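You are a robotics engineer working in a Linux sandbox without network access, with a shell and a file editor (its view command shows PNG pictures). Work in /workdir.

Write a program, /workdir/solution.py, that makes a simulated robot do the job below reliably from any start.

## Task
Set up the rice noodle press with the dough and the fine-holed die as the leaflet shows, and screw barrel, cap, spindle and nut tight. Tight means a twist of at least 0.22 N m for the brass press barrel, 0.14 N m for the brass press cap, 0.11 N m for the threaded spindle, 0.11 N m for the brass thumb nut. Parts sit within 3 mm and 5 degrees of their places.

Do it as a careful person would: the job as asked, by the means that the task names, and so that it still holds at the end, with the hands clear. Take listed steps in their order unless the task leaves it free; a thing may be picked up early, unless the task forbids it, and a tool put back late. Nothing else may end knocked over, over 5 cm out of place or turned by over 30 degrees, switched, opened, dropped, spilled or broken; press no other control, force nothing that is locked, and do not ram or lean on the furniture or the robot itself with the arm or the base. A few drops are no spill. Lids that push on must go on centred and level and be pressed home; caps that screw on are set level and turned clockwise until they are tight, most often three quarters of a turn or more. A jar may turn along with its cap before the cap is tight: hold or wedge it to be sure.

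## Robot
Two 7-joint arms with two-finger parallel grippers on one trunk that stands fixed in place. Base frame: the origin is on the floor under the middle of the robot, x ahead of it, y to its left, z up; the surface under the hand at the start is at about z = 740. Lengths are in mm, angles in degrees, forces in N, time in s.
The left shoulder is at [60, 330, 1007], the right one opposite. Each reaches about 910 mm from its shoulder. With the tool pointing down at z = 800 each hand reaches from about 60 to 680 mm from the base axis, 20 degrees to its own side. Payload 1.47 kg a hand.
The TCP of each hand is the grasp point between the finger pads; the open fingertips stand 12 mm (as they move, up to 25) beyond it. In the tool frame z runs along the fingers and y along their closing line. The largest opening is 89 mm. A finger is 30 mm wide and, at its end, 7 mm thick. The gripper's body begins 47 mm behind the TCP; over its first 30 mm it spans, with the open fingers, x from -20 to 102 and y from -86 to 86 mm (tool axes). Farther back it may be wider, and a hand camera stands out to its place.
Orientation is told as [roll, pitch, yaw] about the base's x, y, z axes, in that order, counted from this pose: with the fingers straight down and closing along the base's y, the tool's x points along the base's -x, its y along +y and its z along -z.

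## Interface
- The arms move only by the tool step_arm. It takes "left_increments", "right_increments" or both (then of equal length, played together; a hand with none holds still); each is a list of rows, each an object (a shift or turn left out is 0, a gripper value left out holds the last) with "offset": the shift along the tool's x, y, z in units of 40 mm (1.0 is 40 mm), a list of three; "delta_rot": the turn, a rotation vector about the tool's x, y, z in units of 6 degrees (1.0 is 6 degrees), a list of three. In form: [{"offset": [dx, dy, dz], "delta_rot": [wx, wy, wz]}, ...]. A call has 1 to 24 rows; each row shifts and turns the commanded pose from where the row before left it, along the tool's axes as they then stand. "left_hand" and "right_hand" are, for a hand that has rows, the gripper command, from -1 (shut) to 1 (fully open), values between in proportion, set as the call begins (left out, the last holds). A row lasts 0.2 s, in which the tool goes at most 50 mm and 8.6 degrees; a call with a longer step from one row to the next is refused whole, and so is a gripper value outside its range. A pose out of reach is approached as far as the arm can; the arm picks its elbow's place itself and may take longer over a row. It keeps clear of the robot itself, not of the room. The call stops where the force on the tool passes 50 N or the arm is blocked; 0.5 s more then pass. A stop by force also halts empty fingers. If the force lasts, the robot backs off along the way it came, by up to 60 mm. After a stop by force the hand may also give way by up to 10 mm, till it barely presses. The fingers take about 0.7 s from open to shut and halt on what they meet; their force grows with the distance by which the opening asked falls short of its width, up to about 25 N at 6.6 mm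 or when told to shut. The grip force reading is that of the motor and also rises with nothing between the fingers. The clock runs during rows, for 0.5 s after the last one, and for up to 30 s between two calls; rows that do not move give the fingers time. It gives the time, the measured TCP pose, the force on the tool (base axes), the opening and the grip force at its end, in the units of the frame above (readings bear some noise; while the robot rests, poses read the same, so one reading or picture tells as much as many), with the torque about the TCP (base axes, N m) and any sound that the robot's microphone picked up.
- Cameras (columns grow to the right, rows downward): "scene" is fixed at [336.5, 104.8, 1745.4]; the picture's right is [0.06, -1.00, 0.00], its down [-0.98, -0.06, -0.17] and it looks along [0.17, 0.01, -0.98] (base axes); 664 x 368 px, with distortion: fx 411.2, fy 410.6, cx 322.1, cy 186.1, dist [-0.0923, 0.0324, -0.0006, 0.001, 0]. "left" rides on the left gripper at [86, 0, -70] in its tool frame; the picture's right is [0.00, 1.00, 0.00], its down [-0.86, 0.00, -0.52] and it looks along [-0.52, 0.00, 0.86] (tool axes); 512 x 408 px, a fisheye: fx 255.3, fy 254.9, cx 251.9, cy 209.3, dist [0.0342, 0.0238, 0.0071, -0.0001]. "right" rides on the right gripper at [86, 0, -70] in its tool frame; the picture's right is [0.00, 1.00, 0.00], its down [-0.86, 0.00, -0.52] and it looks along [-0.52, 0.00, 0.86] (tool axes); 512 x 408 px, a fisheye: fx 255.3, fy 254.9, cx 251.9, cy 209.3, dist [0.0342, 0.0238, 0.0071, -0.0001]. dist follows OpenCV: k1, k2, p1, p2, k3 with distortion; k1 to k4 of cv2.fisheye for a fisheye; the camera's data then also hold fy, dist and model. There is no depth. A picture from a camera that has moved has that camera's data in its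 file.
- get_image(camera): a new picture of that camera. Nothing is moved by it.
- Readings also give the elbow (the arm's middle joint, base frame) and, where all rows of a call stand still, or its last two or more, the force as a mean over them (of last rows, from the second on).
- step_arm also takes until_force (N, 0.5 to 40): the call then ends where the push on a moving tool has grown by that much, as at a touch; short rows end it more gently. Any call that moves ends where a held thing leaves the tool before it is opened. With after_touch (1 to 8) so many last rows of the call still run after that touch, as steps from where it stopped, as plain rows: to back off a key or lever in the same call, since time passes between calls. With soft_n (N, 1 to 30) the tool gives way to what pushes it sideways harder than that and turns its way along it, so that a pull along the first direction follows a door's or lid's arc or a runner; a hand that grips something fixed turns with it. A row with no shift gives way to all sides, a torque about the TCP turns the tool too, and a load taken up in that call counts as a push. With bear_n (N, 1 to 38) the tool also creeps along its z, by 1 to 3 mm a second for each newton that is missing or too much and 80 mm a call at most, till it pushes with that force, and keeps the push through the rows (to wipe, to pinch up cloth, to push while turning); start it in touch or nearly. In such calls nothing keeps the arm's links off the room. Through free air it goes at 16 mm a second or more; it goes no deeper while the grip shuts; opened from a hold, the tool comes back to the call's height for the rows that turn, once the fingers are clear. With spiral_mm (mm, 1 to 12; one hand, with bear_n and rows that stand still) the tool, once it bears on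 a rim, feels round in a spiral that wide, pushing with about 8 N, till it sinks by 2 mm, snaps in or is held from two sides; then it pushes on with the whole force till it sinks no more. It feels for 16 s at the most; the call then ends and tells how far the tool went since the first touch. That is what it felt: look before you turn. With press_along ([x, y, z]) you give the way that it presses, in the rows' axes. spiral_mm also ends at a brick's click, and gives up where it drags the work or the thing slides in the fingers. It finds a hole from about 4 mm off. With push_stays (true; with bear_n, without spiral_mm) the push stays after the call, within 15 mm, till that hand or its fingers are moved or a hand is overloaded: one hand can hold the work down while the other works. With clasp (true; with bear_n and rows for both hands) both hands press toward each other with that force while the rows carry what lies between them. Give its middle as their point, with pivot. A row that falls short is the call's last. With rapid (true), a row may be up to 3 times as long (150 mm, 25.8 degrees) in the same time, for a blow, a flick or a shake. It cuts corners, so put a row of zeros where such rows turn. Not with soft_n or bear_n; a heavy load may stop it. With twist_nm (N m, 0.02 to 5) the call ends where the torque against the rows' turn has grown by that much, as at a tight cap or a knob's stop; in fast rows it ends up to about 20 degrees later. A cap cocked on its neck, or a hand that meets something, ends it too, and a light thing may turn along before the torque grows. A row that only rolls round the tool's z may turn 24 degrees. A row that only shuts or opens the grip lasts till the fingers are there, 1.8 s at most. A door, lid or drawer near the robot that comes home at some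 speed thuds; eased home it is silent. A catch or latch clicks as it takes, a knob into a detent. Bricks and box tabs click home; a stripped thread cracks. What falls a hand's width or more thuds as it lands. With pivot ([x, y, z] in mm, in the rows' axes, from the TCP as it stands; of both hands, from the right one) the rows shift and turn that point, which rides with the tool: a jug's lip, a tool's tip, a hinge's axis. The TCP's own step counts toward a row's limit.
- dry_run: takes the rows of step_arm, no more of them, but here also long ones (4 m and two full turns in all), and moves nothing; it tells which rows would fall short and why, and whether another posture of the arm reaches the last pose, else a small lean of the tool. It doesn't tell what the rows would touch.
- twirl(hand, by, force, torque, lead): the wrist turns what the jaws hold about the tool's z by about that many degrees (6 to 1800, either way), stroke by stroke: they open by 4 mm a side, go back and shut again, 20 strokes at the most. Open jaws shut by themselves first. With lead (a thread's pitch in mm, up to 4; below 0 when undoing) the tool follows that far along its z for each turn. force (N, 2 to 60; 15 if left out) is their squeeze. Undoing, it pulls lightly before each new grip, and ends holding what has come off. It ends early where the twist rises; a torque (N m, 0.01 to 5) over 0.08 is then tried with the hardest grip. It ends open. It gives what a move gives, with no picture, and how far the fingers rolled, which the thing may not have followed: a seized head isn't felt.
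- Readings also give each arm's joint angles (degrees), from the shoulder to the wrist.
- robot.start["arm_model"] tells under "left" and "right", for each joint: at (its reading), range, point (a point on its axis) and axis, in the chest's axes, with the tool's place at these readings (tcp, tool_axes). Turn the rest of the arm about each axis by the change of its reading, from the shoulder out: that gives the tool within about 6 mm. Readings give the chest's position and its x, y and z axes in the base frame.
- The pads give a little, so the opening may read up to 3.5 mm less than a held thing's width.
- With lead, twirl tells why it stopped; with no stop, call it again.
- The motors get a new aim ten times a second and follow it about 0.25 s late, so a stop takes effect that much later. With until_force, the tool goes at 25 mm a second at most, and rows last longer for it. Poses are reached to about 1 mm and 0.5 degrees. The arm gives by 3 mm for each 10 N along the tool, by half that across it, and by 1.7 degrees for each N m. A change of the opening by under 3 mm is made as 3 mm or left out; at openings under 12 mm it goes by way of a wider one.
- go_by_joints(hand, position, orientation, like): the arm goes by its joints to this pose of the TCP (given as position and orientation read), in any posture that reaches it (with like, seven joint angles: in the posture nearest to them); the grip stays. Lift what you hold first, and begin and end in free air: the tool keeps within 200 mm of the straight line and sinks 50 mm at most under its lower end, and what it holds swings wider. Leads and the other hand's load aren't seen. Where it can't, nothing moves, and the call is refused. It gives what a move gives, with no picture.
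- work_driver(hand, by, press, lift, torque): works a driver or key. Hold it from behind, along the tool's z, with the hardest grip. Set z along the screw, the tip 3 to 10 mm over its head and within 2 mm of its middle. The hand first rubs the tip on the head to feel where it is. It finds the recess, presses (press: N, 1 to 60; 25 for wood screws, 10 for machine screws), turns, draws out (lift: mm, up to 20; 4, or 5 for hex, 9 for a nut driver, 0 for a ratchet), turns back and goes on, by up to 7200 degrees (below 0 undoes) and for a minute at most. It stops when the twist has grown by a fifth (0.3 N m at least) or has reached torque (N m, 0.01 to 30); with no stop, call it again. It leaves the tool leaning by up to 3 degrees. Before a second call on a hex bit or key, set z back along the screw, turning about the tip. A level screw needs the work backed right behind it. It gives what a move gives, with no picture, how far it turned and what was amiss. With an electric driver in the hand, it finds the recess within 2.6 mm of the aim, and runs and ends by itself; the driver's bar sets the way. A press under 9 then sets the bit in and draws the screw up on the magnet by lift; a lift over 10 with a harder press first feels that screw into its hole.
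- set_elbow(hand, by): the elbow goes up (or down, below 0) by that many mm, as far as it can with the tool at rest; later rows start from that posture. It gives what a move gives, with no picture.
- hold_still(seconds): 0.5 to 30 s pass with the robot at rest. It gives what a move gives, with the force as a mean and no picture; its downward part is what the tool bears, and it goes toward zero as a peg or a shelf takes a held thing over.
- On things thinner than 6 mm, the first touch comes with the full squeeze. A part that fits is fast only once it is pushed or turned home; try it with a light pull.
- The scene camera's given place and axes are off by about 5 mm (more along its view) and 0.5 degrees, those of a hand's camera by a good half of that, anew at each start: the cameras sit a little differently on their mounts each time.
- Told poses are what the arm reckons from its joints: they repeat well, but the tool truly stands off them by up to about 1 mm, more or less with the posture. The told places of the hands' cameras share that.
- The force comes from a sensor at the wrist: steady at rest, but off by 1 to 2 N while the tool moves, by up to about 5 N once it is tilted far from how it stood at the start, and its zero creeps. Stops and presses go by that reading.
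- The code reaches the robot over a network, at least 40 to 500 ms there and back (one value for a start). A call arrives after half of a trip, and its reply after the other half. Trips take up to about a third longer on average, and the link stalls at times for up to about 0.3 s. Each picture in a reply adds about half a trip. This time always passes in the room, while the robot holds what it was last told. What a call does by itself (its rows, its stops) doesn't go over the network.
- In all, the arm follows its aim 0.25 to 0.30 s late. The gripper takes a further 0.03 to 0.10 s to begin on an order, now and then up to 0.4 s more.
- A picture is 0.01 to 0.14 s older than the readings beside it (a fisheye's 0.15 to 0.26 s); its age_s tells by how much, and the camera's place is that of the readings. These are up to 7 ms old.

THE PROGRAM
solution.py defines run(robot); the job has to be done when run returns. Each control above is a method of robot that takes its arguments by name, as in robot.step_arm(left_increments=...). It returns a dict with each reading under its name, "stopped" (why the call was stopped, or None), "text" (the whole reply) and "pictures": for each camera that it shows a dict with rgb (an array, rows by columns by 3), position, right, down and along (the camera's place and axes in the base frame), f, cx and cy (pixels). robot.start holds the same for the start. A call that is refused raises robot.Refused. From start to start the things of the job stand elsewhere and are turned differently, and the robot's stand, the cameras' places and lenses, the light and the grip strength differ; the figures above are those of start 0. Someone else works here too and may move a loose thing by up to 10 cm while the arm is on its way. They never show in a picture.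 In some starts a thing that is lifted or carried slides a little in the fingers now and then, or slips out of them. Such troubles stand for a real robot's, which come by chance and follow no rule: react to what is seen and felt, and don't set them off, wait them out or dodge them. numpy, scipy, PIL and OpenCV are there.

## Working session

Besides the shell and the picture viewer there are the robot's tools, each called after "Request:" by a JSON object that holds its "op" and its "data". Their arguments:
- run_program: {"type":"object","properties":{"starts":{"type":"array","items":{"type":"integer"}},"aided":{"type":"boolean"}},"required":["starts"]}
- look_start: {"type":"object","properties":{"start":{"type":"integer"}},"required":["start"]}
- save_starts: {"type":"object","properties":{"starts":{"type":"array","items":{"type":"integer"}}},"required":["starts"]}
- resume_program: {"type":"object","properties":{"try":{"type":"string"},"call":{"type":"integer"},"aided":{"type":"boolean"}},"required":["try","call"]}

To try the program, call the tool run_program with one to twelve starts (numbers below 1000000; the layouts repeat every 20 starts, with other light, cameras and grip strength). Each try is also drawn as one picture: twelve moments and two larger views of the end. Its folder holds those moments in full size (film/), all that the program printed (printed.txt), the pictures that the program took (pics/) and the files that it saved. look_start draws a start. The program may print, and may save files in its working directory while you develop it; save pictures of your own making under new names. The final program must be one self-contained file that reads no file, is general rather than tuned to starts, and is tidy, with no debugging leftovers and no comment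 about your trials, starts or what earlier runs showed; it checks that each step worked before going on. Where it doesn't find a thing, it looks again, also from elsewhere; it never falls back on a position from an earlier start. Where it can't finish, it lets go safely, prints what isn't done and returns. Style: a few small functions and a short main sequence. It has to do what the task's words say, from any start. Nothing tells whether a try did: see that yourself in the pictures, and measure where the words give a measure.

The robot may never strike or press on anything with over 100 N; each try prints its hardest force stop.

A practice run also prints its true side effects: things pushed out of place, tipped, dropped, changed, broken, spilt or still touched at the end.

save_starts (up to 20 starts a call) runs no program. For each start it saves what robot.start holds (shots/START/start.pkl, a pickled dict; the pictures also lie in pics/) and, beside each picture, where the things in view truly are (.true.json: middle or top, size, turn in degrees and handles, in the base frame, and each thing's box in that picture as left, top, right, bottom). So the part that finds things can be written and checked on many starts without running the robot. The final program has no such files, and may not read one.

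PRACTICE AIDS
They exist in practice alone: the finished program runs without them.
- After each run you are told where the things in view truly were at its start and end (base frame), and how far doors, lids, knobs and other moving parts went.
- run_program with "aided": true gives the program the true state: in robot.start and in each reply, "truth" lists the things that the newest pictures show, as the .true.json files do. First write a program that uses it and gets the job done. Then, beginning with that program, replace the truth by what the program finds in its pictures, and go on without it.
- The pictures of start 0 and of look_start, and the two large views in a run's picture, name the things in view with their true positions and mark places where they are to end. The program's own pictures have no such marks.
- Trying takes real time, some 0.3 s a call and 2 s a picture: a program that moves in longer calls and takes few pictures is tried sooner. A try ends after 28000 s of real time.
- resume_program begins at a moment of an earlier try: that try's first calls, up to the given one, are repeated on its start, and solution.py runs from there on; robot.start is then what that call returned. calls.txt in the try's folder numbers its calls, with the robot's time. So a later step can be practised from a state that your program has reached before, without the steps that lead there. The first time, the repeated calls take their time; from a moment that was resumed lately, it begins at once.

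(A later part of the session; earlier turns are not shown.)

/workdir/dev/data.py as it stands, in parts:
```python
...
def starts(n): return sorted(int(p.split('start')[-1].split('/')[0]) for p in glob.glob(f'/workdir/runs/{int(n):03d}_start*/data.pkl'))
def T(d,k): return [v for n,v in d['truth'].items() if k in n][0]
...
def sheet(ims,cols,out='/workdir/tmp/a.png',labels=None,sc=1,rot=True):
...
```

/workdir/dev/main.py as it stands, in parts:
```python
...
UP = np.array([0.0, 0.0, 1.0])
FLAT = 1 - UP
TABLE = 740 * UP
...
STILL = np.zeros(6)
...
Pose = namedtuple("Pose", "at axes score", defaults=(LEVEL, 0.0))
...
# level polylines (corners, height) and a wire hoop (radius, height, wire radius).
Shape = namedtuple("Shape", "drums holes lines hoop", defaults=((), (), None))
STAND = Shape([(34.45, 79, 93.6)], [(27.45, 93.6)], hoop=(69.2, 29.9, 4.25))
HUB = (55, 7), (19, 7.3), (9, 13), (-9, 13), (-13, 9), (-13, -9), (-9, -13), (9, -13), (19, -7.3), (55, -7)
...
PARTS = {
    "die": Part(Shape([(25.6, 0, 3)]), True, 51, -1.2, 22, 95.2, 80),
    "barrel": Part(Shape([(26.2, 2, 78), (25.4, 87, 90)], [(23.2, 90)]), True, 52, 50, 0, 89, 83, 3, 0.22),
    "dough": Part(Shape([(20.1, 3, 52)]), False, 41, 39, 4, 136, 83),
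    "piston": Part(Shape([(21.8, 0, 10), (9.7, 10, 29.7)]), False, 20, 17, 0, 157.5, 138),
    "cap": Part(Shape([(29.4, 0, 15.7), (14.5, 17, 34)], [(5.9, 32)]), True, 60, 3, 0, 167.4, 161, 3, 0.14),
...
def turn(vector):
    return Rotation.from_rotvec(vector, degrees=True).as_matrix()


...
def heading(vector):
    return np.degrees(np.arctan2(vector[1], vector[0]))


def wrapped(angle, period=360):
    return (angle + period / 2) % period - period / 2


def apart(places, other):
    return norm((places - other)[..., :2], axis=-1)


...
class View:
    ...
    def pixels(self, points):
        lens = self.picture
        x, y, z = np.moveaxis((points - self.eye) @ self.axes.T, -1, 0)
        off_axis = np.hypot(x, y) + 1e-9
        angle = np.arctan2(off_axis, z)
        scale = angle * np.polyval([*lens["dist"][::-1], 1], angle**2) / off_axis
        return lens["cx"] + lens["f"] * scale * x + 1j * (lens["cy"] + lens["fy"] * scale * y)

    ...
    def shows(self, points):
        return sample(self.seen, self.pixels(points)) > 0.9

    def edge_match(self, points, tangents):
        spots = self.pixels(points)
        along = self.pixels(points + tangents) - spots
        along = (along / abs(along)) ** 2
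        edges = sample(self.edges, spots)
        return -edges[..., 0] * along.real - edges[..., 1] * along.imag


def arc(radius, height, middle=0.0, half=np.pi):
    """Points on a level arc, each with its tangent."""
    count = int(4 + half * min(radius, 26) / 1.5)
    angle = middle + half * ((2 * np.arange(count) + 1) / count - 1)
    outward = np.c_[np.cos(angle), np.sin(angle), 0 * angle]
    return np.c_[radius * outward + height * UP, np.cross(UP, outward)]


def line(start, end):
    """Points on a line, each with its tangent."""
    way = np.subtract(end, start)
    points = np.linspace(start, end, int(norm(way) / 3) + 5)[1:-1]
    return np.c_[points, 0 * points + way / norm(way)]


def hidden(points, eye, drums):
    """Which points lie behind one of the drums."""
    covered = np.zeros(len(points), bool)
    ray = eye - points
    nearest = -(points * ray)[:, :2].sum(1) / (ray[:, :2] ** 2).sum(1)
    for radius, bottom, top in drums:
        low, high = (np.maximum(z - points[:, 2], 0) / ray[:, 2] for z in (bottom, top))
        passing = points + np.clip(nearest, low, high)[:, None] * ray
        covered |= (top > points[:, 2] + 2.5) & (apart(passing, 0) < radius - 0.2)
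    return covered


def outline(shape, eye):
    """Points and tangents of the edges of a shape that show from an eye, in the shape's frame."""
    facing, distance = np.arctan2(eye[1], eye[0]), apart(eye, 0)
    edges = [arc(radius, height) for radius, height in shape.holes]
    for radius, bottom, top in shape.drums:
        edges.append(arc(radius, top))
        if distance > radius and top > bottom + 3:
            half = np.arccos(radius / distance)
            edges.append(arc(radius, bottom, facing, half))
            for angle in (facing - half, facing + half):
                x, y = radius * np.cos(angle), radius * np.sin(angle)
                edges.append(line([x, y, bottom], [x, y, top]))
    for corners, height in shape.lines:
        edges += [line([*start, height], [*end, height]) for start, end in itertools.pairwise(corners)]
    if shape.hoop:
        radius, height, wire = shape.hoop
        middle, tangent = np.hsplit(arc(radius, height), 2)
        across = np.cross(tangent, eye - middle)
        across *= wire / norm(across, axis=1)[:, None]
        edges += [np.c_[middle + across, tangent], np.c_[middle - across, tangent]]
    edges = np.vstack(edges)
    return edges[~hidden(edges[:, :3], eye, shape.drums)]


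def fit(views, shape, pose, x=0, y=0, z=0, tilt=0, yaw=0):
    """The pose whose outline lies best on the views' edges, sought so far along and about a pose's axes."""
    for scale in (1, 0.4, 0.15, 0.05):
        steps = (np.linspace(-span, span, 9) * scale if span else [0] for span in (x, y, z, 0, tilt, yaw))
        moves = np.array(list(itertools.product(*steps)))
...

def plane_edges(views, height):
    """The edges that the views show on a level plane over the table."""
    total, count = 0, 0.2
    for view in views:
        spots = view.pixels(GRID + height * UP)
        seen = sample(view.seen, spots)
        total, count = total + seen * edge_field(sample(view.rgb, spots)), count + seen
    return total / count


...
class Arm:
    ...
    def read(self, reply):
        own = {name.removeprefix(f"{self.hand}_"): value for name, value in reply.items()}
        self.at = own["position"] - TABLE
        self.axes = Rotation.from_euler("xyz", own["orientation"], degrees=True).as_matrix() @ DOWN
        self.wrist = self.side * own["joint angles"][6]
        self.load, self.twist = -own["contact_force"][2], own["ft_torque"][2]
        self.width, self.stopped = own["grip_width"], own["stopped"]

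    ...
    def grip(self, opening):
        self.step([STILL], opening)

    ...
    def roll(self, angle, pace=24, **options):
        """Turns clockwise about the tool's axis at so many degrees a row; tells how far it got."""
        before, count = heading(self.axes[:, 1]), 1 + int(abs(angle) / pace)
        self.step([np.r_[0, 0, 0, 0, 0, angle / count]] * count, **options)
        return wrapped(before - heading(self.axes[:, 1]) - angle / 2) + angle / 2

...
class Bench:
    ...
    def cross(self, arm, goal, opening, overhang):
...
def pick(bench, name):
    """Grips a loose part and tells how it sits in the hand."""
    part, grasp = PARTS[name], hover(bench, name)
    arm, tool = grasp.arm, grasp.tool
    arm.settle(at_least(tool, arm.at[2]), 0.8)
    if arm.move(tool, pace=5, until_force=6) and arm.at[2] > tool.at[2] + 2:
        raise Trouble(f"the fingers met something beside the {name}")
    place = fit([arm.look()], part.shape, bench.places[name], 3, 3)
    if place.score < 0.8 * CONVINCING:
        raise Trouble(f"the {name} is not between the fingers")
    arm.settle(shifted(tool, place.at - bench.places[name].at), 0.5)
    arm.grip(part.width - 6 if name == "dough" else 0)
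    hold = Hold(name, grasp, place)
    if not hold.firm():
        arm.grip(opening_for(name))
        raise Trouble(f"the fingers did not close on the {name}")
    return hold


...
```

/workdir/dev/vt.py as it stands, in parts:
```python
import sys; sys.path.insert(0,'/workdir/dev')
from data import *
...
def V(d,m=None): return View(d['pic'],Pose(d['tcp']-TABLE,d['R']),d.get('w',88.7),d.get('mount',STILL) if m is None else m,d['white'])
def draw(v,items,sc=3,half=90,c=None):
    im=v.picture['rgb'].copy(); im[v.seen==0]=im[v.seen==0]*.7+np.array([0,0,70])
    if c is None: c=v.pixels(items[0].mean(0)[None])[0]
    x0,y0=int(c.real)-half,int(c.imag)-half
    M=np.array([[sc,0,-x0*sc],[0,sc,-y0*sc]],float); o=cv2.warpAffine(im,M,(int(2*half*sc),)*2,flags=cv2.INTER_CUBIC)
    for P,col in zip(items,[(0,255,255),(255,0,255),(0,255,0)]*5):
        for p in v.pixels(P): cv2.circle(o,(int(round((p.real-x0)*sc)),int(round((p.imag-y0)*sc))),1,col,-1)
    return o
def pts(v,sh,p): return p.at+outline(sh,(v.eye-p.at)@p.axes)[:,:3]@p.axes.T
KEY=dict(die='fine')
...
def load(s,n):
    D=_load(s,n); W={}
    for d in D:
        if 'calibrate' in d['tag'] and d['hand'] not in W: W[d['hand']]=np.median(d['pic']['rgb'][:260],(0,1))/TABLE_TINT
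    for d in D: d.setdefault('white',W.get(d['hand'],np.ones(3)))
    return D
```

View /workdir/tmp/a.png

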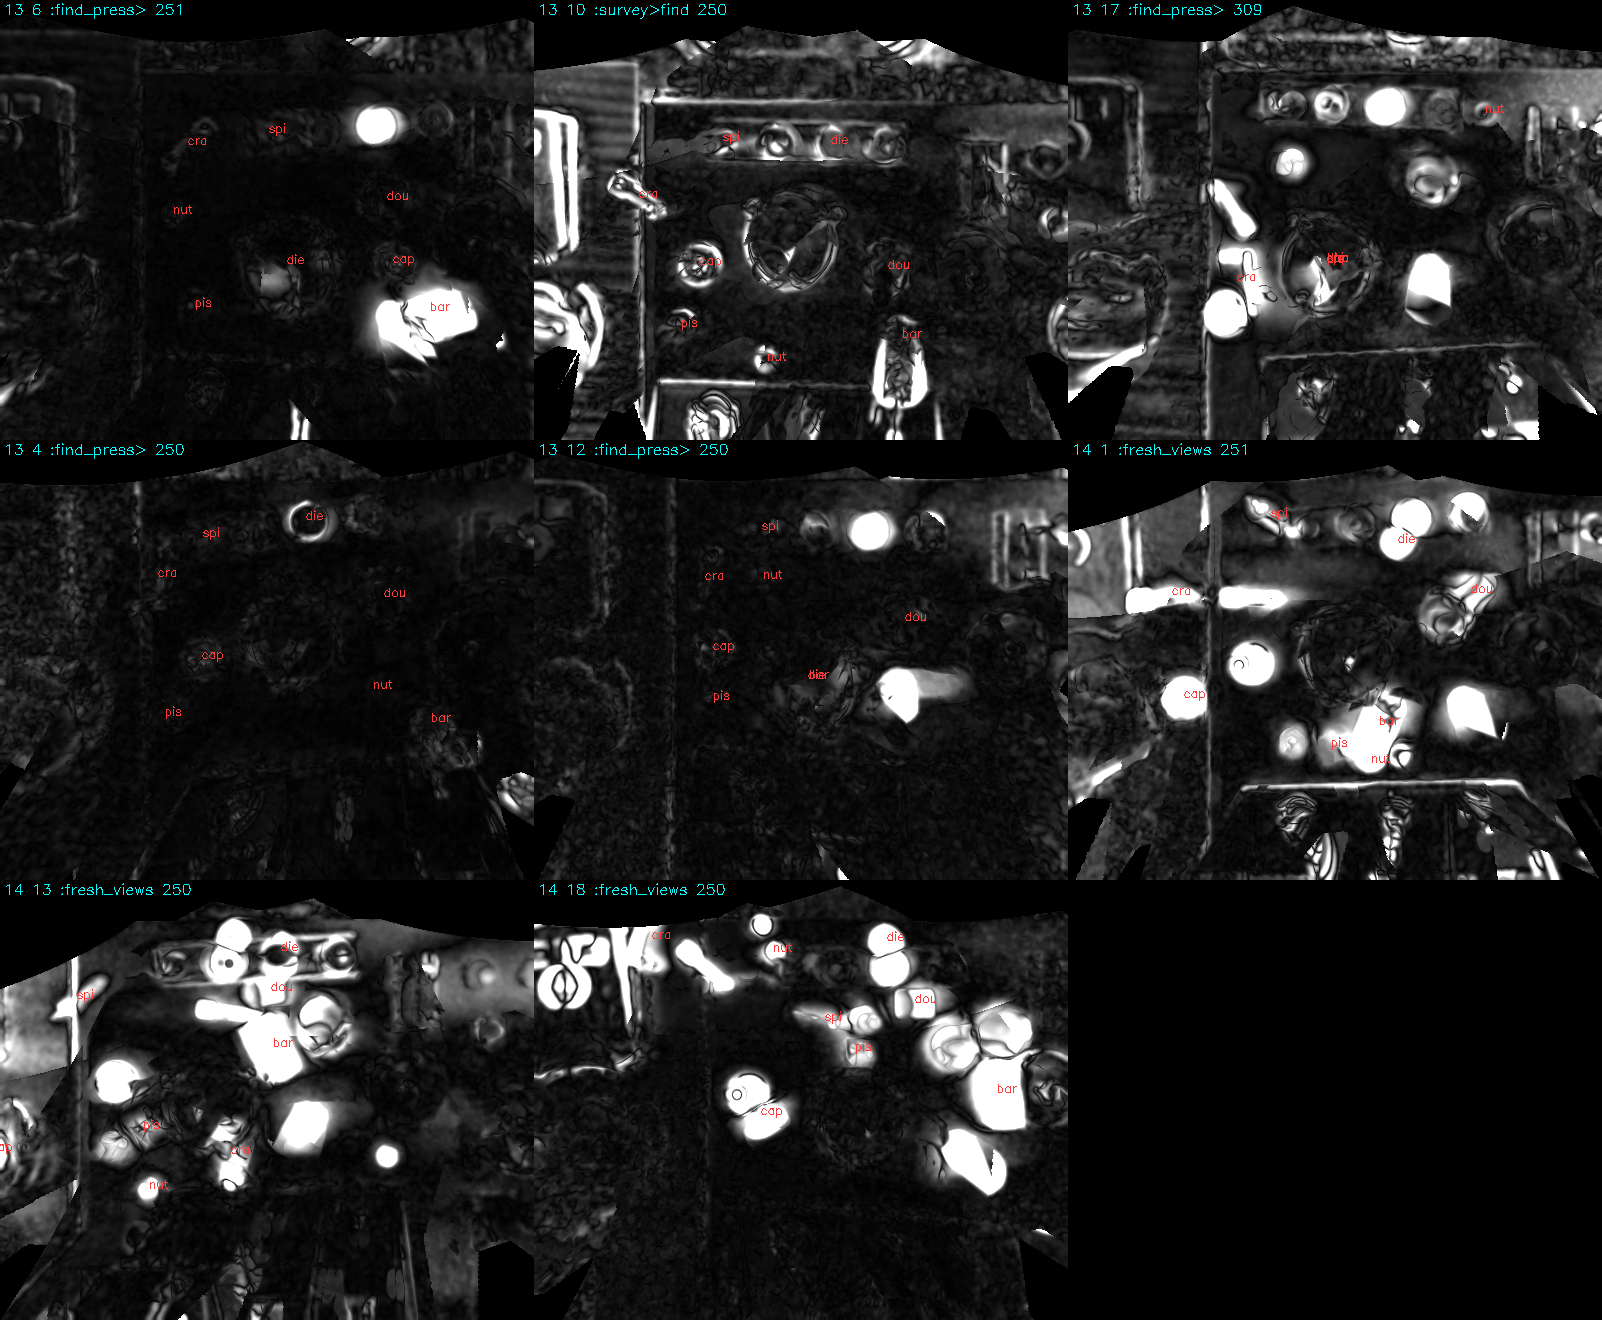

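```bash
cd /workdir; python - <<'E'
s=open('dev/main.py').read()
a=s.index("def hidden("); b=s.index("def plane_edges(")
new='''def hidden(points, eye, drums):
    """Which points lie behind one of the drums."""
    covered = np.zeros(len(points), bool)
    ray = eye - points
    nearest = -(points * ray)[:, :2].sum(1) / ((ray[:, :2] ** 2).sum(1) + 1e-9)
    for radius, bottom, top in drums:
        first, last = np.sort([np.maximum((z - points[:, 2]) / ray[:, 2], 0) for z in (bottom, top)], 0)
        passing = points + np.clip(nearest, first, last)[:, None] * ray
        covered |= (last * abs(ray[:, 2]) > 2.5) & (apart(passing, 0) < radius - 0.2)
    return covered


def drum_edges(radius, bottom, top, eye):
    near, far = (top, bottom) if eye[2] > bottom else (bottom, top)
    facing, half = np.arctan2(eye[1], eye[0]), np.arccos(radius / max(apart(eye, 0), radius))
    yield arc(radius, near, facing, half) if bottom < eye[2] < top else arc(radius, near)
    if half and top > bottom + 3:
        yield arc(radius, far, facing, half)
        for angle in (facing - half, facing + half):
            x, y = radius * np.cos(angle), radius * np.sin(angle)
            yield line([x, y, bottom], [x, y, top])


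def outline(shape, eye):
    """Points and tangents of the edges of a shape that show from an eye, in the shape's frame."""
    edges = [arc(radius, height) for radius, height in shape.holes if eye[2] > height]
    edges += [arc(radius, height) for radius, height in shape.hollows if eye[2] < 0]
    edges += [edge for drum in shape.drums for edge in drum_edges(*drum, eye)]
    for corners, height in shape.lines:
        for start, end in itertools.pairwise(np.r_[corner, height] for corner in corners):
            if (eye[2] > height) == (height > 0) or np.cross(end - start, eye - start)[2] < 0:
                edges.append(line(start, end))
    if shape.hoop:
        radius, height, wire = shape.hoop
        middle, tangent = np.hsplit(arc(radius, height), 2)
        across = np.cross(tangent, eye - middle)
        across *= wire / norm(across, axis=1)[:, None]
        edges += [np.c_[middle + across, tangent], np.c_[middle - across, tangent]]
    edges = np.vstack(edges)
    return edges[~hidden(edges[:, :3], eye, shape.drums)]


def best_move(views, shape, pose, moves):
    """Of these shifts and turns of a pose, in its own axes, the one whose outline lies best on the views' edges."""
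    places, axes = pose.at + moves[:, :3] @ pose.axes.T, pose.axes @ turn(moves[:, 3:])
    total, count = -1e-6 * abs(moves).sum(1), 0
    for view in views:
        edges = outline(shape, (view.eye - pose.at) @ pose.axes)
        edges = edges[view.shows(pose.at + edges[:, :3] @ pose.axes.T)]
        if len(edges):
            points, tangents = (half @ axes.transpose(0, 2, 1) for half in np.hsplit(edges, 2))
            total += view.edge_match(places[:, None] + points, tangents).sum(1)
            count += len(edges)
    best = np.argmax(total)
    return Pose(places[best], axes[best], total[best] / (count + 10))


def fit(views, shape, pose, x=0, y=0, z=0, tilt=0, yaw=0):
    """The pose that matches the views best, sought so far along and about a pose's axes."""
    for scale in (1, 0.4, 0.15, 0.05):
        steps = (np.linspace(-span, span, 9) * scale if span else [0] for span in (x, y, z, 0, tilt, yaw))
        pose = best_move(views, shape, pose, np.array(list(itertools.product(*steps))))
    return pose


'''
s=s[:a]+new+s[b:]
s=s.replace('Shape = namedtuple("Shape", "drums holes lines hoop", defaults=((), (), None))','Shape = namedtuple("Shape", "drums holes hollows lines hoop", defaults=((), (), (), None))')
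s=s.replace('arm.grip(part.width - 6 if name == "dough" else 0)','arm.grip(part.width - 8 if name == "dough" else 0)')
open('dev/main.py','w').write(s)
E
cat > dev/fall.py <<'E'
import sys; sys.path.insert(0,'/workdir/dev')
from vt import *
import copy
LEVER = [(9, -5), (9, 5), (7, 7), *[(x - 72, y) for x, y in HUB[1:-1]], (7, -7)]
BODY = {
 'die': (PARTS['die'].shape, [0, 14]),
 'barrel': (Shape([(26, 0, 90)], [(23.2, 90)], [(23.2, 0)]), [90]),
 'dough': (Shape([(20.1, 0.5, 53.5)]), [90]),
 'piston': (PARTS['piston'].shape, [123]),
 'cap': (PARTS['cap'].shape._replace(hollows=[(25.7, 0), (5.9, 12)]), [129, 180]),
 'spindle': (Shape([(5.6, 0, 62), (12, 62, 76), (5, 76, 85), (2.8, 85, 97)]), [84]),
 'crank': (Shape([(9, 12, 48)], lines=[(LEVER, 0), (LEVER, 10)]), [90]),
 'nut': (Shape([(9, 0, 4), (12.6, 4, 14.8)], [(3.1, 14.8)], [(3.1, 0)]), [90, 180]),
}
SCATTER = np.vstack([STILL, np.random.default_rng(0).normal(size=(250, 6))])
def hull(shape):
    return np.vstack([arc(r, h)[:, :3] for r, *ends in shape.drums for h in ends] + [(*c, h) for cs, h in shape.lines for c in cs])
def middle(shape): h=hull(shape); return (h.min(0)+h.max(0))/2
def refine(views, shape, pose, spread=3, n=10):
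    h = hull(shape); mid = h.mean(0); size = norm(h - mid, axis=1).max()
    for k, scale in enumerate(np.geomspace(spread, 0.15, n)):
        moves = np.roll(SCATTER, k, 1) * scale * np.repeat([1, 75 / size], 3)
        moves[:, :3] += mid - turn(moves[:, 3:]) @ mid
        pose = best_move(views, shape, pose, moves)
    return pose
def soft(view, sigma):
    v = copy.copy(view); v.edges = cv2.GaussianBlur(view.edges, (0, 0), sigma); return v
def tilt_of(p): return np.degrees(np.arccos(np.clip(p.axes[2,2],-1,1)))
E
cat > tmp/v4.py <<'E'
import sys; sys.path.insert(0,'/workdir/dev')
from fall import *
from multiprocessing import Pool
def job(s):
    D=load(s,14); out=[]
    for name in PARTS:
        ds=[d for d in D if d['tag']==name+':close']
        if len(ds)<2: continue
        t=T(ds[-1],KEY.get(name,name)); c=np.array(t['centre'])-TABLE; vs=[V(d) for d in ds]; sh=BODY[name][0]
        if c[2]>150: continue
        sv=[soft(v,2) for v in vs]; G=[]
        for y in range(0,360,10):
            A=turn(y*UP)@turn([t['tilt'],0,0])
            for sp in range(0,360,10 if name=='crank' else 360):
                B=A@turn(sp*UP)
                if name=='crank' and abs(wrapped(heading(B[:,0])-t['yaw']))>8: continue
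                G.append(best_move(sv,sh,Pose(c-B@middle(sh),B),STILL[None]))
        G.sort(key=lambda p:-p.score); p=max((refine(vs,sh,g,2) for g in G[:4]),key=lambda p:p.score)
        out.append((s,name,t,tuple(p),draw(vs[0],[pts(vs[0],sh,p)],sc=100/(h:=dict(nut=30,piston=45,barrel=85).get(name,65)),half=h)))
    return out
R=sum(Pool(2).map(job,starts(14)),[]); R.sort(key=lambda r:r[1])
pickle.dump([r[:4] for r in R],open('/workdir/tmp/fallen.pkl','wb'))
sheet([r[4] for r in R],10,labels=[f"{s} t{t['tilt']}/{tilt_of(Pose(*p)):.0f} e{norm(p[0]+p[1]@middle(BODY[n][0])+TABLE-t['centre']):.1f} {p[2]:.2f}" for s,n,t,p,_ in R])
E
time OMP_NUM_THREADS=1 python tmp/v4.py
```

```text
real	0m24.275s
user	0m43.815s
sys	0m0.383s
```

View /workdir/tmp/a.png

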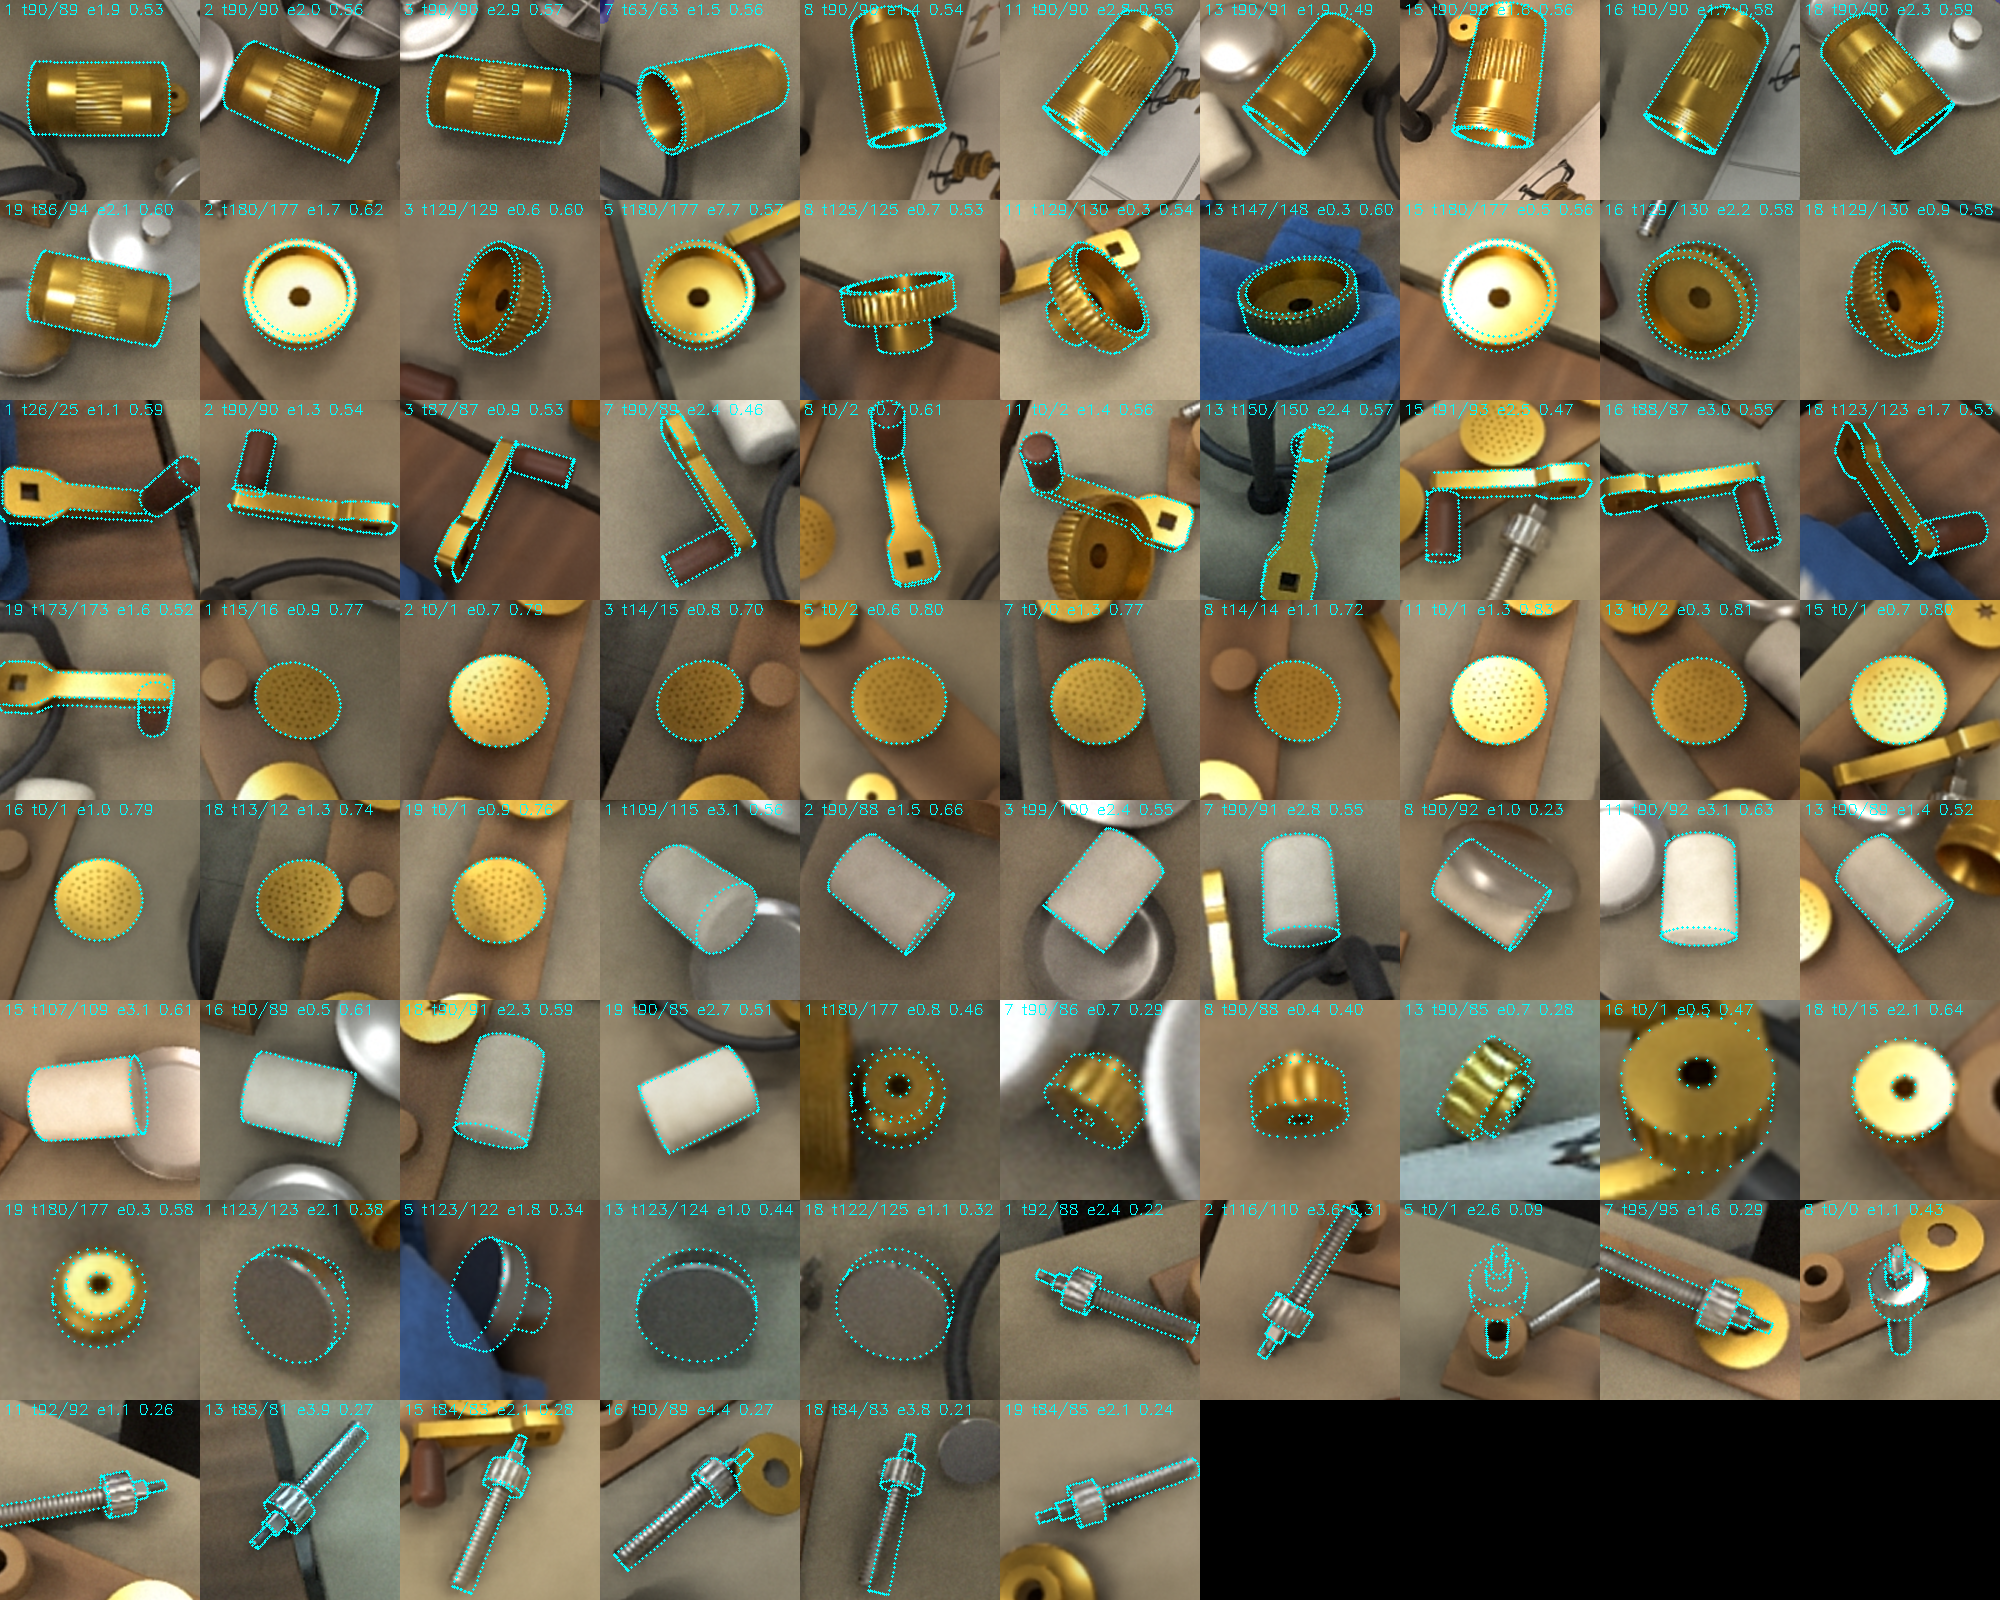

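```bash
cd /workdir; cat > tmp/v5.py <<'E'
import sys; sys.path.insert(0,'/workdir/dev')
from fall import *
F=pickle.load(open('/workdir/tmp/fallen.pkl','rb'))
DS={s:[d for d in load(s,14) if d['tag'].endswith(':close')] for s in starts(14)}
def ev(name,sh,label):
    E=[]
    for s,n,t,p in F:
        if n!=name or t['tilt']<5 or (s,n) in ((8,'dough'),): continue
        vs=[V(d) for d in DS[s] if d['tag']==name+':close']; p=Pose(*p); mid=middle(BODY[name][0])
        q=refine(vs,sh,p,2); e=q.at+q.axes@mid+TABLE-t['centre']; a=q.axes[:,2]; tl=tilt_of(q)
        if name in('barrel','dough') and abs(180-tl-t['tilt'])<abs(tl-t['tilt']): tl=180-tl
        E.append([q.score,e[2],(e*FLAT)@a,norm(e*FLAT),tl-t['tilt']])
    E=np.array(E); print(name,label,'min',E[:,0].min().round(2),'mean[score,z,ax,xy,tilt]',E.mean(0),'sd',E.std(0))
if __name__=='__main__':
  for r in (25.3,25.7): ev('barrel',Shape([(r,.3,89.7)],[(23.2,90)],[(23.2,0)]),r)
  for r,e in ((20,1),(19.7,1),(19.7,1.8),(20,2)): ev('dough',Shape([(r,e,54-e)]),(r,e))
  for r,st in ((4.9,6.2),(5.3,6.2),(5.3,12.4),(5.7,12.4),(5.7,6.2)): ev('spindle',Shape([(r,z,z+st) for z in np.arange(0,61,st)]+[(11.7,62,76),(5,76,85),(2.8,85,97)]),(r,st))
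  for r,b,h in ((12.6,9,4),(12.1,9,4),(12.1,8.5,3),(12.1,9,5),(12.1,9,3)): ev('nut',Shape([(b,0,h),(r,h,14.8)],[(3.1,14.8)],[(3.1,0)]),(r,b,h))
  for r in (25,25.7,26.4): ev('cap',PARTS['cap'].shape._replace(hollows=[(r,0)]),r)
  ev('crank',BODY['crank'][0],''); ev('piston',BODY['piston'][0],'')
E
time python tmp/v5.py; python -c "
import pickle
F=pickle.load(open('/workdir/tmp/fallen.pkl','rb')); print({n:t['size'] for s,n,t,p in F})"
```

```text
barrel 25.3 min 0.49 mean[score,z,ax,xy,tilt] [ 0.55 -0.26  0.07  0.81  0.08] sd [0.03 0.44 0.64 0.41 0.76]
barrel 25.7 min 0.49 mean[score,z,ax,xy,tilt] [ 0.56 -0.87  0.13  0.79  0.03] sd [0.03 0.4  0.61 0.44 0.47]
dough (20, 1) min 0.5 mean[score,z,ax,xy,tilt] [ 0.58 -0.96 -0.2   1.    0.22] sd [0.04 1.25 0.83 0.49 2.49]
dough (19.7, 1) min 0.49 mean[score,z,ax,xy,tilt] [ 0.57 -0.46 -0.15  0.93  0.22] sd [0.04 1.17 0.76 0.42 2.56]
dough (19.7, 1.8) min 0.48 mean[score,z,ax,xy,tilt] [ 0.56  0.54 -0.01  0.81  1.52] sd [0.05 0.95 0.65 0.3  3.12]
dough (20, 2) min 0.5 mean[score,z,ax,xy,tilt] [ 0.57  0.08 -0.04  0.78  1.92] sd [0.05 0.88 0.63 0.31 3.02]
spindle (4.9, 6.2) min 0.06 mean[score,z,ax,xy,tilt] [ 0.1  -2.55 -0.15  2.56 -2.66] sd [0.02 2.53 0.94 1.86 3.22]
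spindle (5.3, 6.2) min 0.04 mean[score,z,ax,xy,tilt] [ 0.1  -2.77 -0.18  2.07 -1.64] sd [0.02 2.12 1.31 1.08 3.68]
spindle (5.3, 12.4) min 0.1 mean[score,z,ax,xy,tilt] [ 0.15 -1.22 -0.49  2.06 -1.94] sd [0.02 1.42 0.81 1.25 3.  ]
spindle (5.7, 12.4) min 0.1 mean[score,z,ax,xy,tilt] [ 0.15 -2.04 -0.48  1.93 -1.98] sd [0.03 1.67 0.86 1.12 2.2 ]
spindle (5.7, 6.2) min 0.04 mean[score,z,ax,xy,tilt] [ 0.1  -2.18 -0.35  2.26 -1.4 ] sd [0.03 1.41 1.49 1.47 3.51]
nut (12.6, 9, 4) min 0.28 mean[score,z,ax,xy,tilt] [ 0.4  -0.05  0.3   0.55 -3.34] sd [0.11 0.21 0.29 0.25 1.28]
nut (12.1, 9, 4) min 0.27 mean[score,z,ax,xy,tilt] [ 0.4   0.3   0.34  0.59 -3.99] sd [0.1  0.13 0.31 0.23 1.52]
nut (12.1, 8.5, 3) min 0.3 mean[score,z,ax,xy,tilt] [ 0.4  -0.01  0.48  0.73 -3.88] sd [0.09 0.68 0.4  0.23 2.67]
nut (12.1, 9, 5) min 0.27 mean[score,z,ax,xy,tilt] [ 0.39  0.24  0.22  0.49 -4.56] sd [0.11 0.32 0.22 0.22 2.1 ]
nut (12.1, 9, 3) min 0.3 mean[score,z,ax,xy,tilt] [ 0.41  0.1   0.45  0.71 -4.22] sd [0.1  0.68 0.35 0.19 2.65]
cap 25 min 0.48 mean[score,z,ax,xy,tilt] [ 0.54  0.37 -0.23  1.54 -0.51] sd [0.04 0.9  0.49 2.36 2.38]
cap 25.7 min 0.53 mean[score,z,ax,xy,tilt] [ 0.58 -0.02 -0.21  1.44 -0.51] sd [0.03 0.74 0.43 2.29 1.76]
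cap 26.4 min 0.54 mean[score,z,ax,xy,tilt] [ 0.58 -0.4  -0.16  1.46 -0.81] sd [0.03 0.63 0.45 2.46 1.59]
crank  min 0.46 mean[score,z,ax,xy,tilt] [ 0.53 -0.27 -0.73  1.53 -0.18] sd [0.04 1.08 0.54 0.64 0.58]
piston  min 0.32 mean[score,z,ax,xy,tilt] [ 0.37 -0.45  0.1   0.73  0.71] sd [0.05 1.07 0.45 0.33 1.35]
{'barrel': [52.0, 52.0, 90.0], 'cap': [60.0, 60.0, 34.0], 'crank': [93.0, 24.0, 50.0], 'die': [51.0, 51.0, 3.0], 'dough': [41.0, 41.0, 55.0], 'nut': [25.0, 25.0, 15.0], 'piston': [44.0, 44.0, 30.0], 'spindle': [24.0, 24.0, 97.0]}
real	0m33.238s
user	0m33.021s
sys	0m0.142s
```

```bash
cd /workdir; cat > tmp/v6.py <<'E'
import sys; sys.path.insert(0,'/workdir/tmp')
from v5 import *
ims=[];im2=[]
for s,n,t,p in F:
    if n=='spindle' and s in (1,16,18,19):
        v=[V(d) for d in DS[s] if d['tag']=='spindle:close'][0]; P=pts(v,BODY[n][0],Pose(*p))
        ims.append(draw(v,[P[::3]],sc=3.5,half=60,c=(c:=v.pixels(P.mean(0)[None])[0])))
        e=v.edges[...,0]+1j*v.edges[...,1]; hsv=np.dstack([np.angle(e)%(2*np.pi)*180/2/np.pi,0*abs(e)+255,np.clip(abs(e)*255,0,255)]).astype(np.uint8)
        v.picture=dict(v.picture,rgb=cv2.cvtColor(hsv,cv2.COLOR_HSV2RGB)); im2.append(draw(v,[P[::300]],sc=3.5,half=60,c=c))
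sheet(ims+im2,4)
E
python tmp/v6.py
```

```text
(no output)
```

View /workdir/tmp/a.png

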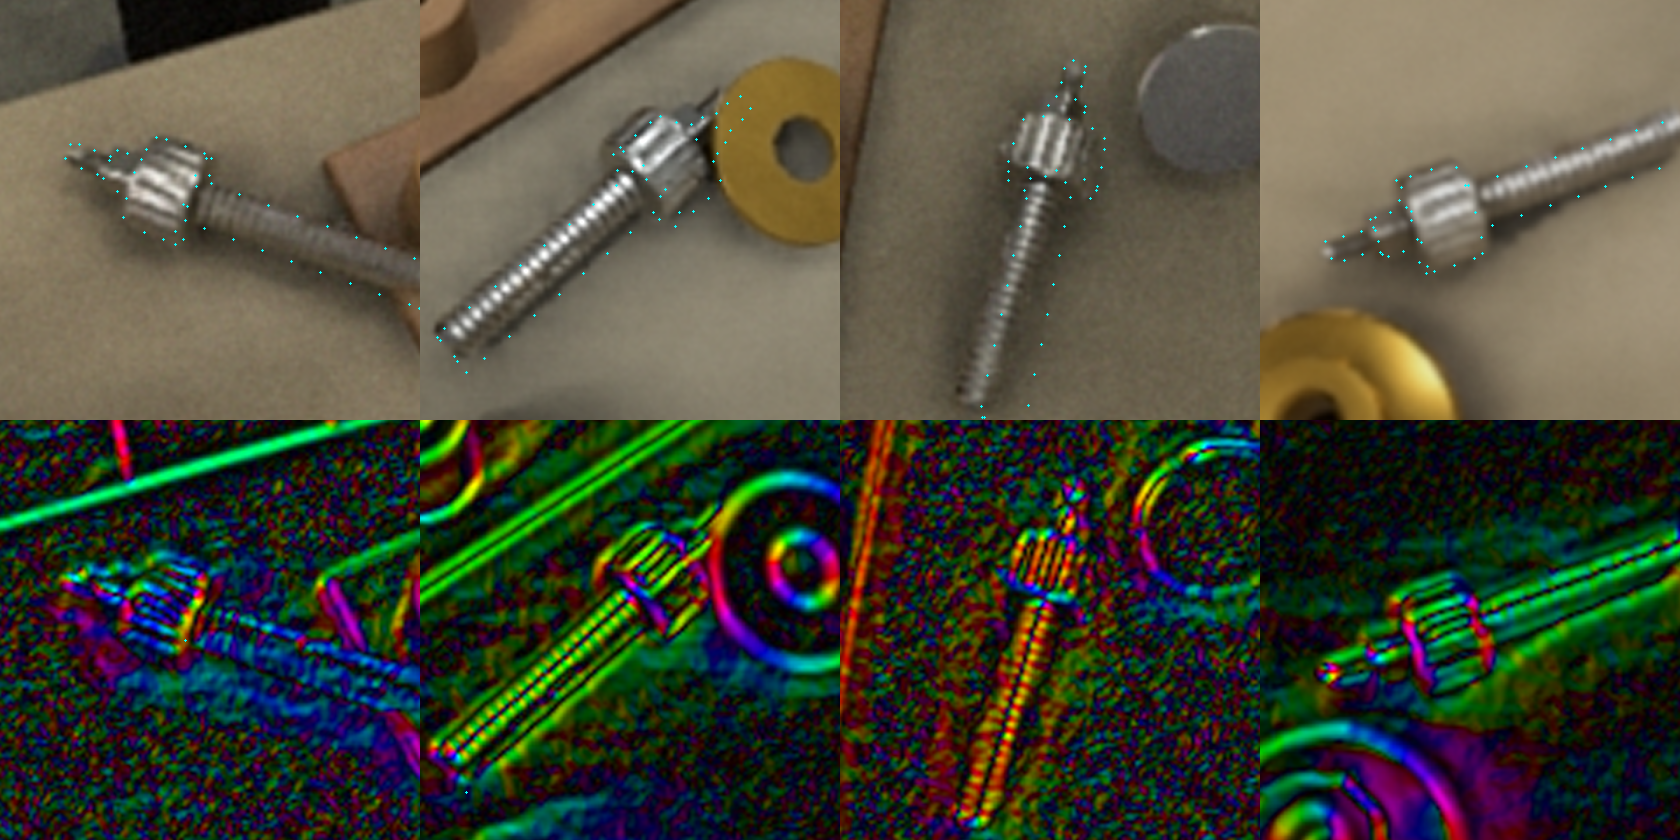

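```bash
cd /workdir; cat >> dev/fall.py <<'E'
def edge_field2(rgb, lum=1, blur=0.8, floor=0.02):
    red, green, blue = cv2.split(cv2.GaussianBlur(rgb, (0, 0), blur))
    channels = lum * (red + green + blue) / 3, 1.5 * (green - blue), 1.5 * (red - green)
    edges = sum((cv2.Scharr(c, -1, 1, 0) + 1j * cv2.Scharr(c, -1, 0, 1)) ** 2 for c in channels) / 1024
    strength = np.sqrt(abs(edges)) + 1e-6
    return edges / (2 * strength * (cv2.GaussianBlur(strength, (0, 0), 3) + floor))
def tinted(view, *a):
    v = copy.copy(view); e = edge_field2(view.rgb, *a); v.edges = np.dstack([e.real, e.imag]).astype(np.float32); return v
E
cat > tmp/v7.py <<'E'
import sys; sys.path.insert(0,'/workdir/tmp')
import v5
from v5 import *
V0=V
for a in ((1,.8,.02),(.3,.8,.01),(.15,.8,.005),(.15,1.2,.005),(0.05,1.2,.005)):
    v5.V=lambda d: tinted(V0(d),*a)
    for n in ('spindle','piston','nut'): ev(n,BODY[n][0],a)
E
python tmp/v7.py | sort -s -k1,1
```

```text
nut (1, 0.8, 0.02) min 0.28 mean[score,z,ax,xy,tilt] [ 0.4  -0.05  0.3   0.55 -3.34] sd [0.11 0.21 0.29 0.25 1.28]
nut (0.3, 0.8, 0.01) min 0.31 mean[score,z,ax,xy,tilt] [ 0.42  0.23  0.28  0.53 -3.31] sd [0.09 0.36 0.28 0.24 1.34]
nut (0.15, 0.8, 0.005) min 0.33 mean[score,z,ax,xy,tilt] [ 0.44  0.07  0.24  0.5  -2.76] sd [0.08 0.4  0.24 0.22 1.35]
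nut (0.15, 1.2, 0.005) min 0.3 mean[score,z,ax,xy,tilt] [ 0.41  0.13  0.28  0.53 -3.9 ] sd [0.08 0.26 0.24 0.18 2.13]
nut (0.05, 1.2, 0.005) min 0.3 mean[score,z,ax,xy,tilt] [ 0.41  0.02  0.31  0.56 -4.08] sd [0.08 0.31 0.26 0.25 1.87]
piston (1, 0.8, 0.02) min 0.32 mean[score,z,ax,xy,tilt] [ 0.37 -0.45  0.1   0.73  0.71] sd [0.05 1.07 0.45 0.33 1.35]
piston (0.3, 0.8, 0.01) min 0.29 mean[score,z,ax,xy,tilt] [ 0.33 -0.16  0.07  0.78  0.19] sd [0.03 1.26 0.44 0.31 0.52]
piston (0.15, 0.8, 0.005) min 0.29 mean[score,z,ax,xy,tilt] [0.32 0.04 0.1  0.91 0.69] sd [0.02 1.35 0.41 0.49 0.89]
piston (0.15, 1.2, 0.005) min 0.29 mean[score,z,ax,xy,tilt] [0.31 0.24 0.11 0.86 0.5 ] sd [0.02 1.4  0.44 0.44 1.08]
piston (0.05, 1.2, 0.005) min 0.26 mean[score,z,ax,xy,tilt] [ 0.27 -0.11  0.04  1.03  0.7 ] sd [0.01 1.62 0.44 0.58 1.19]
spindle (1, 0.8, 0.02) min 0.21 mean[score,z,ax,xy,tilt] [ 0.26 -1.86 -0.43  1.86 -1.96] sd [0.03 0.82 0.74 1.14 1.99]
spindle (0.3, 0.8, 0.01) min 0.19 mean[score,z,ax,xy,tilt] [ 0.26 -1.89 -0.35  1.59 -2.67] sd [0.04 1.02 0.86 1.24 2.94]
spindle (0.15, 0.8, 0.005) min 0.17 mean[score,z,ax,xy,tilt] [ 0.26 -1.38 -0.37  1.68 -2.12] sd [0.04 0.9  0.81 1.29 1.68]
spindle (0.15, 1.2, 0.005) min 0.19 mean[score,z,ax,xy,tilt] [ 0.26 -1.42 -0.35  1.3  -1.35] sd [0.04 0.77 0.78 1.02 1.78]
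spindle (0.05, 1.2, 0.005) min 0.17 mean[score,z,ax,xy,tilt] [ 0.24 -1.1  -0.27  1.32 -1.4 ] sd [0.04 0.73 0.82 1.01 1.95]
```

```bash
cd /workdir; cat > tmp/v8.py <<'E'
import sys; sys.path.insert(0,'/workdir/tmp')
import v5, main
from v5 import *
N={}
def drum_edges(radius, bottom, top, eye):
    near, far = (top, bottom) if eye[2] > bottom else (bottom, top)
    facing, half = np.arctan2(eye[1], eye[0]), np.arccos(radius / max(apart(eye, 0), radius))
    yield arc(radius, near, facing, half) if bottom < eye[2] < top else arc(radius, near)
    if half and top > bottom + 3:
        yield arc(radius, far, facing, half)
        for angle in np.linspace(facing - half, facing + half, N.get(radius,2)):
            x, y = radius * np.cos(angle), radius * np.sin(angle)
            yield line([x, y, bottom], [x, y, top])
main.drum_edges=drum_edges
V0=V
for sg in (0,1.2):
  v5.V=lambda d: soft(V0(d),sg) if sg else V0(d)
  for r,n,m in ((5.6,2,2),(4.5,2,2),(3.5,2,2),(2.7,2,2),(5.6,4,2),(5.6,4,6),(5.2,4,4)):
    N.clear(); N.update({r:n,11.5:m}); ev('spindle',Shape([(r, 0, 62), (11.5, 62, 76), (4, 76, 85), (2.6, 85, 97)]),(sg,r,n,m))
E
python tmp/v8.py
```

```text
spindle (0, 5.6, 2, 2) min 0.23 mean[score,z,ax,xy,tilt] [ 0.27 -1.67 -0.47  1.89 -2.31] sd [0.03 1.12 0.64 1.09 2.59]
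spindle (0, 4.5, 2, 2) min 0.22 mean[score,z,ax,xy,tilt] [ 0.28 -2.04 -0.37  1.94 -2.02] sd [0.03 2.13 0.97 1.37 3.79]
spindle (0, 3.5, 2, 2) min 0.21 mean[score,z,ax,xy,tilt] [ 0.28 -1.05 -0.45  2.25 -0.67] sd [0.04 1.68 0.97 1.61 3.41]
spindle (0, 2.7, 2, 2) min 0.25 mean[score,z,ax,xy,tilt] [ 0.29 -1.68 -0.42  1.92 -1.22] sd [0.03 1.7  0.86 1.28 3.14]
spindle (0, 5.6, 4, 2) min 0.23 mean[score,z,ax,xy,tilt] [ 0.29 -1.11 -0.56  1.84 -1.41] sd [0.03 1.58 0.81 1.15 2.36]
spindle (0, 5.6, 4, 6) min 0.23 mean[score,z,ax,xy,tilt] [ 0.29 -1.52 -0.54  1.94 -1.96] sd [0.03 1.87 0.83 1.04 2.41]
spindle (0, 5.2, 4, 4) min 0.23 mean[score,z,ax,xy,tilt] [ 0.28 -1.21 -0.53  1.79 -1.45] sd [0.03 1.36 0.68 1.04 2.35]
spindle (1.2, 5.6, 2, 2) min 0.16 mean[score,z,ax,xy,tilt] [ 0.21 -1.78 -0.52  1.86 -2.6 ] sd [0.03 0.92 0.69 1.16 2.3 ]
spindle (1.2, 4.5, 2, 2) min 0.16 mean[score,z,ax,xy,tilt] [ 0.21 -0.89 -0.66  1.94 -1.04] sd [0.03 1.42 0.72 1.46 2.01]
spindle (1.2, 3.5, 2, 2) min 0.18 mean[score,z,ax,xy,tilt] [ 0.22 -0.66 -0.62  1.58 -0.44] sd [0.03 1.28 0.81 1.31 1.85]
spindle (1.2, 2.7, 2, 2) min 0.19 mean[score,z,ax,xy,tilt] [ 0.23 -0.52 -0.63  1.39 -0.4 ] sd [0.02 1.42 0.97 0.64 2.65]
spindle (1.2, 5.6, 4, 2) min 0.18 mean[score,z,ax,xy,tilt] [ 0.23 -1.22 -0.56  2.   -1.72] sd [0.03 1.52 0.82 1.06 2.11]
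spindle (1.2, 5.6, 4, 6) min 0.19 mean[score,z,ax,xy,tilt] [ 0.24 -1.16 -0.6   2.   -1.72] sd [0.03 1.39 0.81 1.07 1.75]
spindle (1.2, 5.2, 4, 4) min 0.19 mean[score,z,ax,xy,tilt] [ 0.23 -0.95 -0.61  1.8  -1.4 ] sd [0.03 1.29 0.84 1.09 2.26]
```

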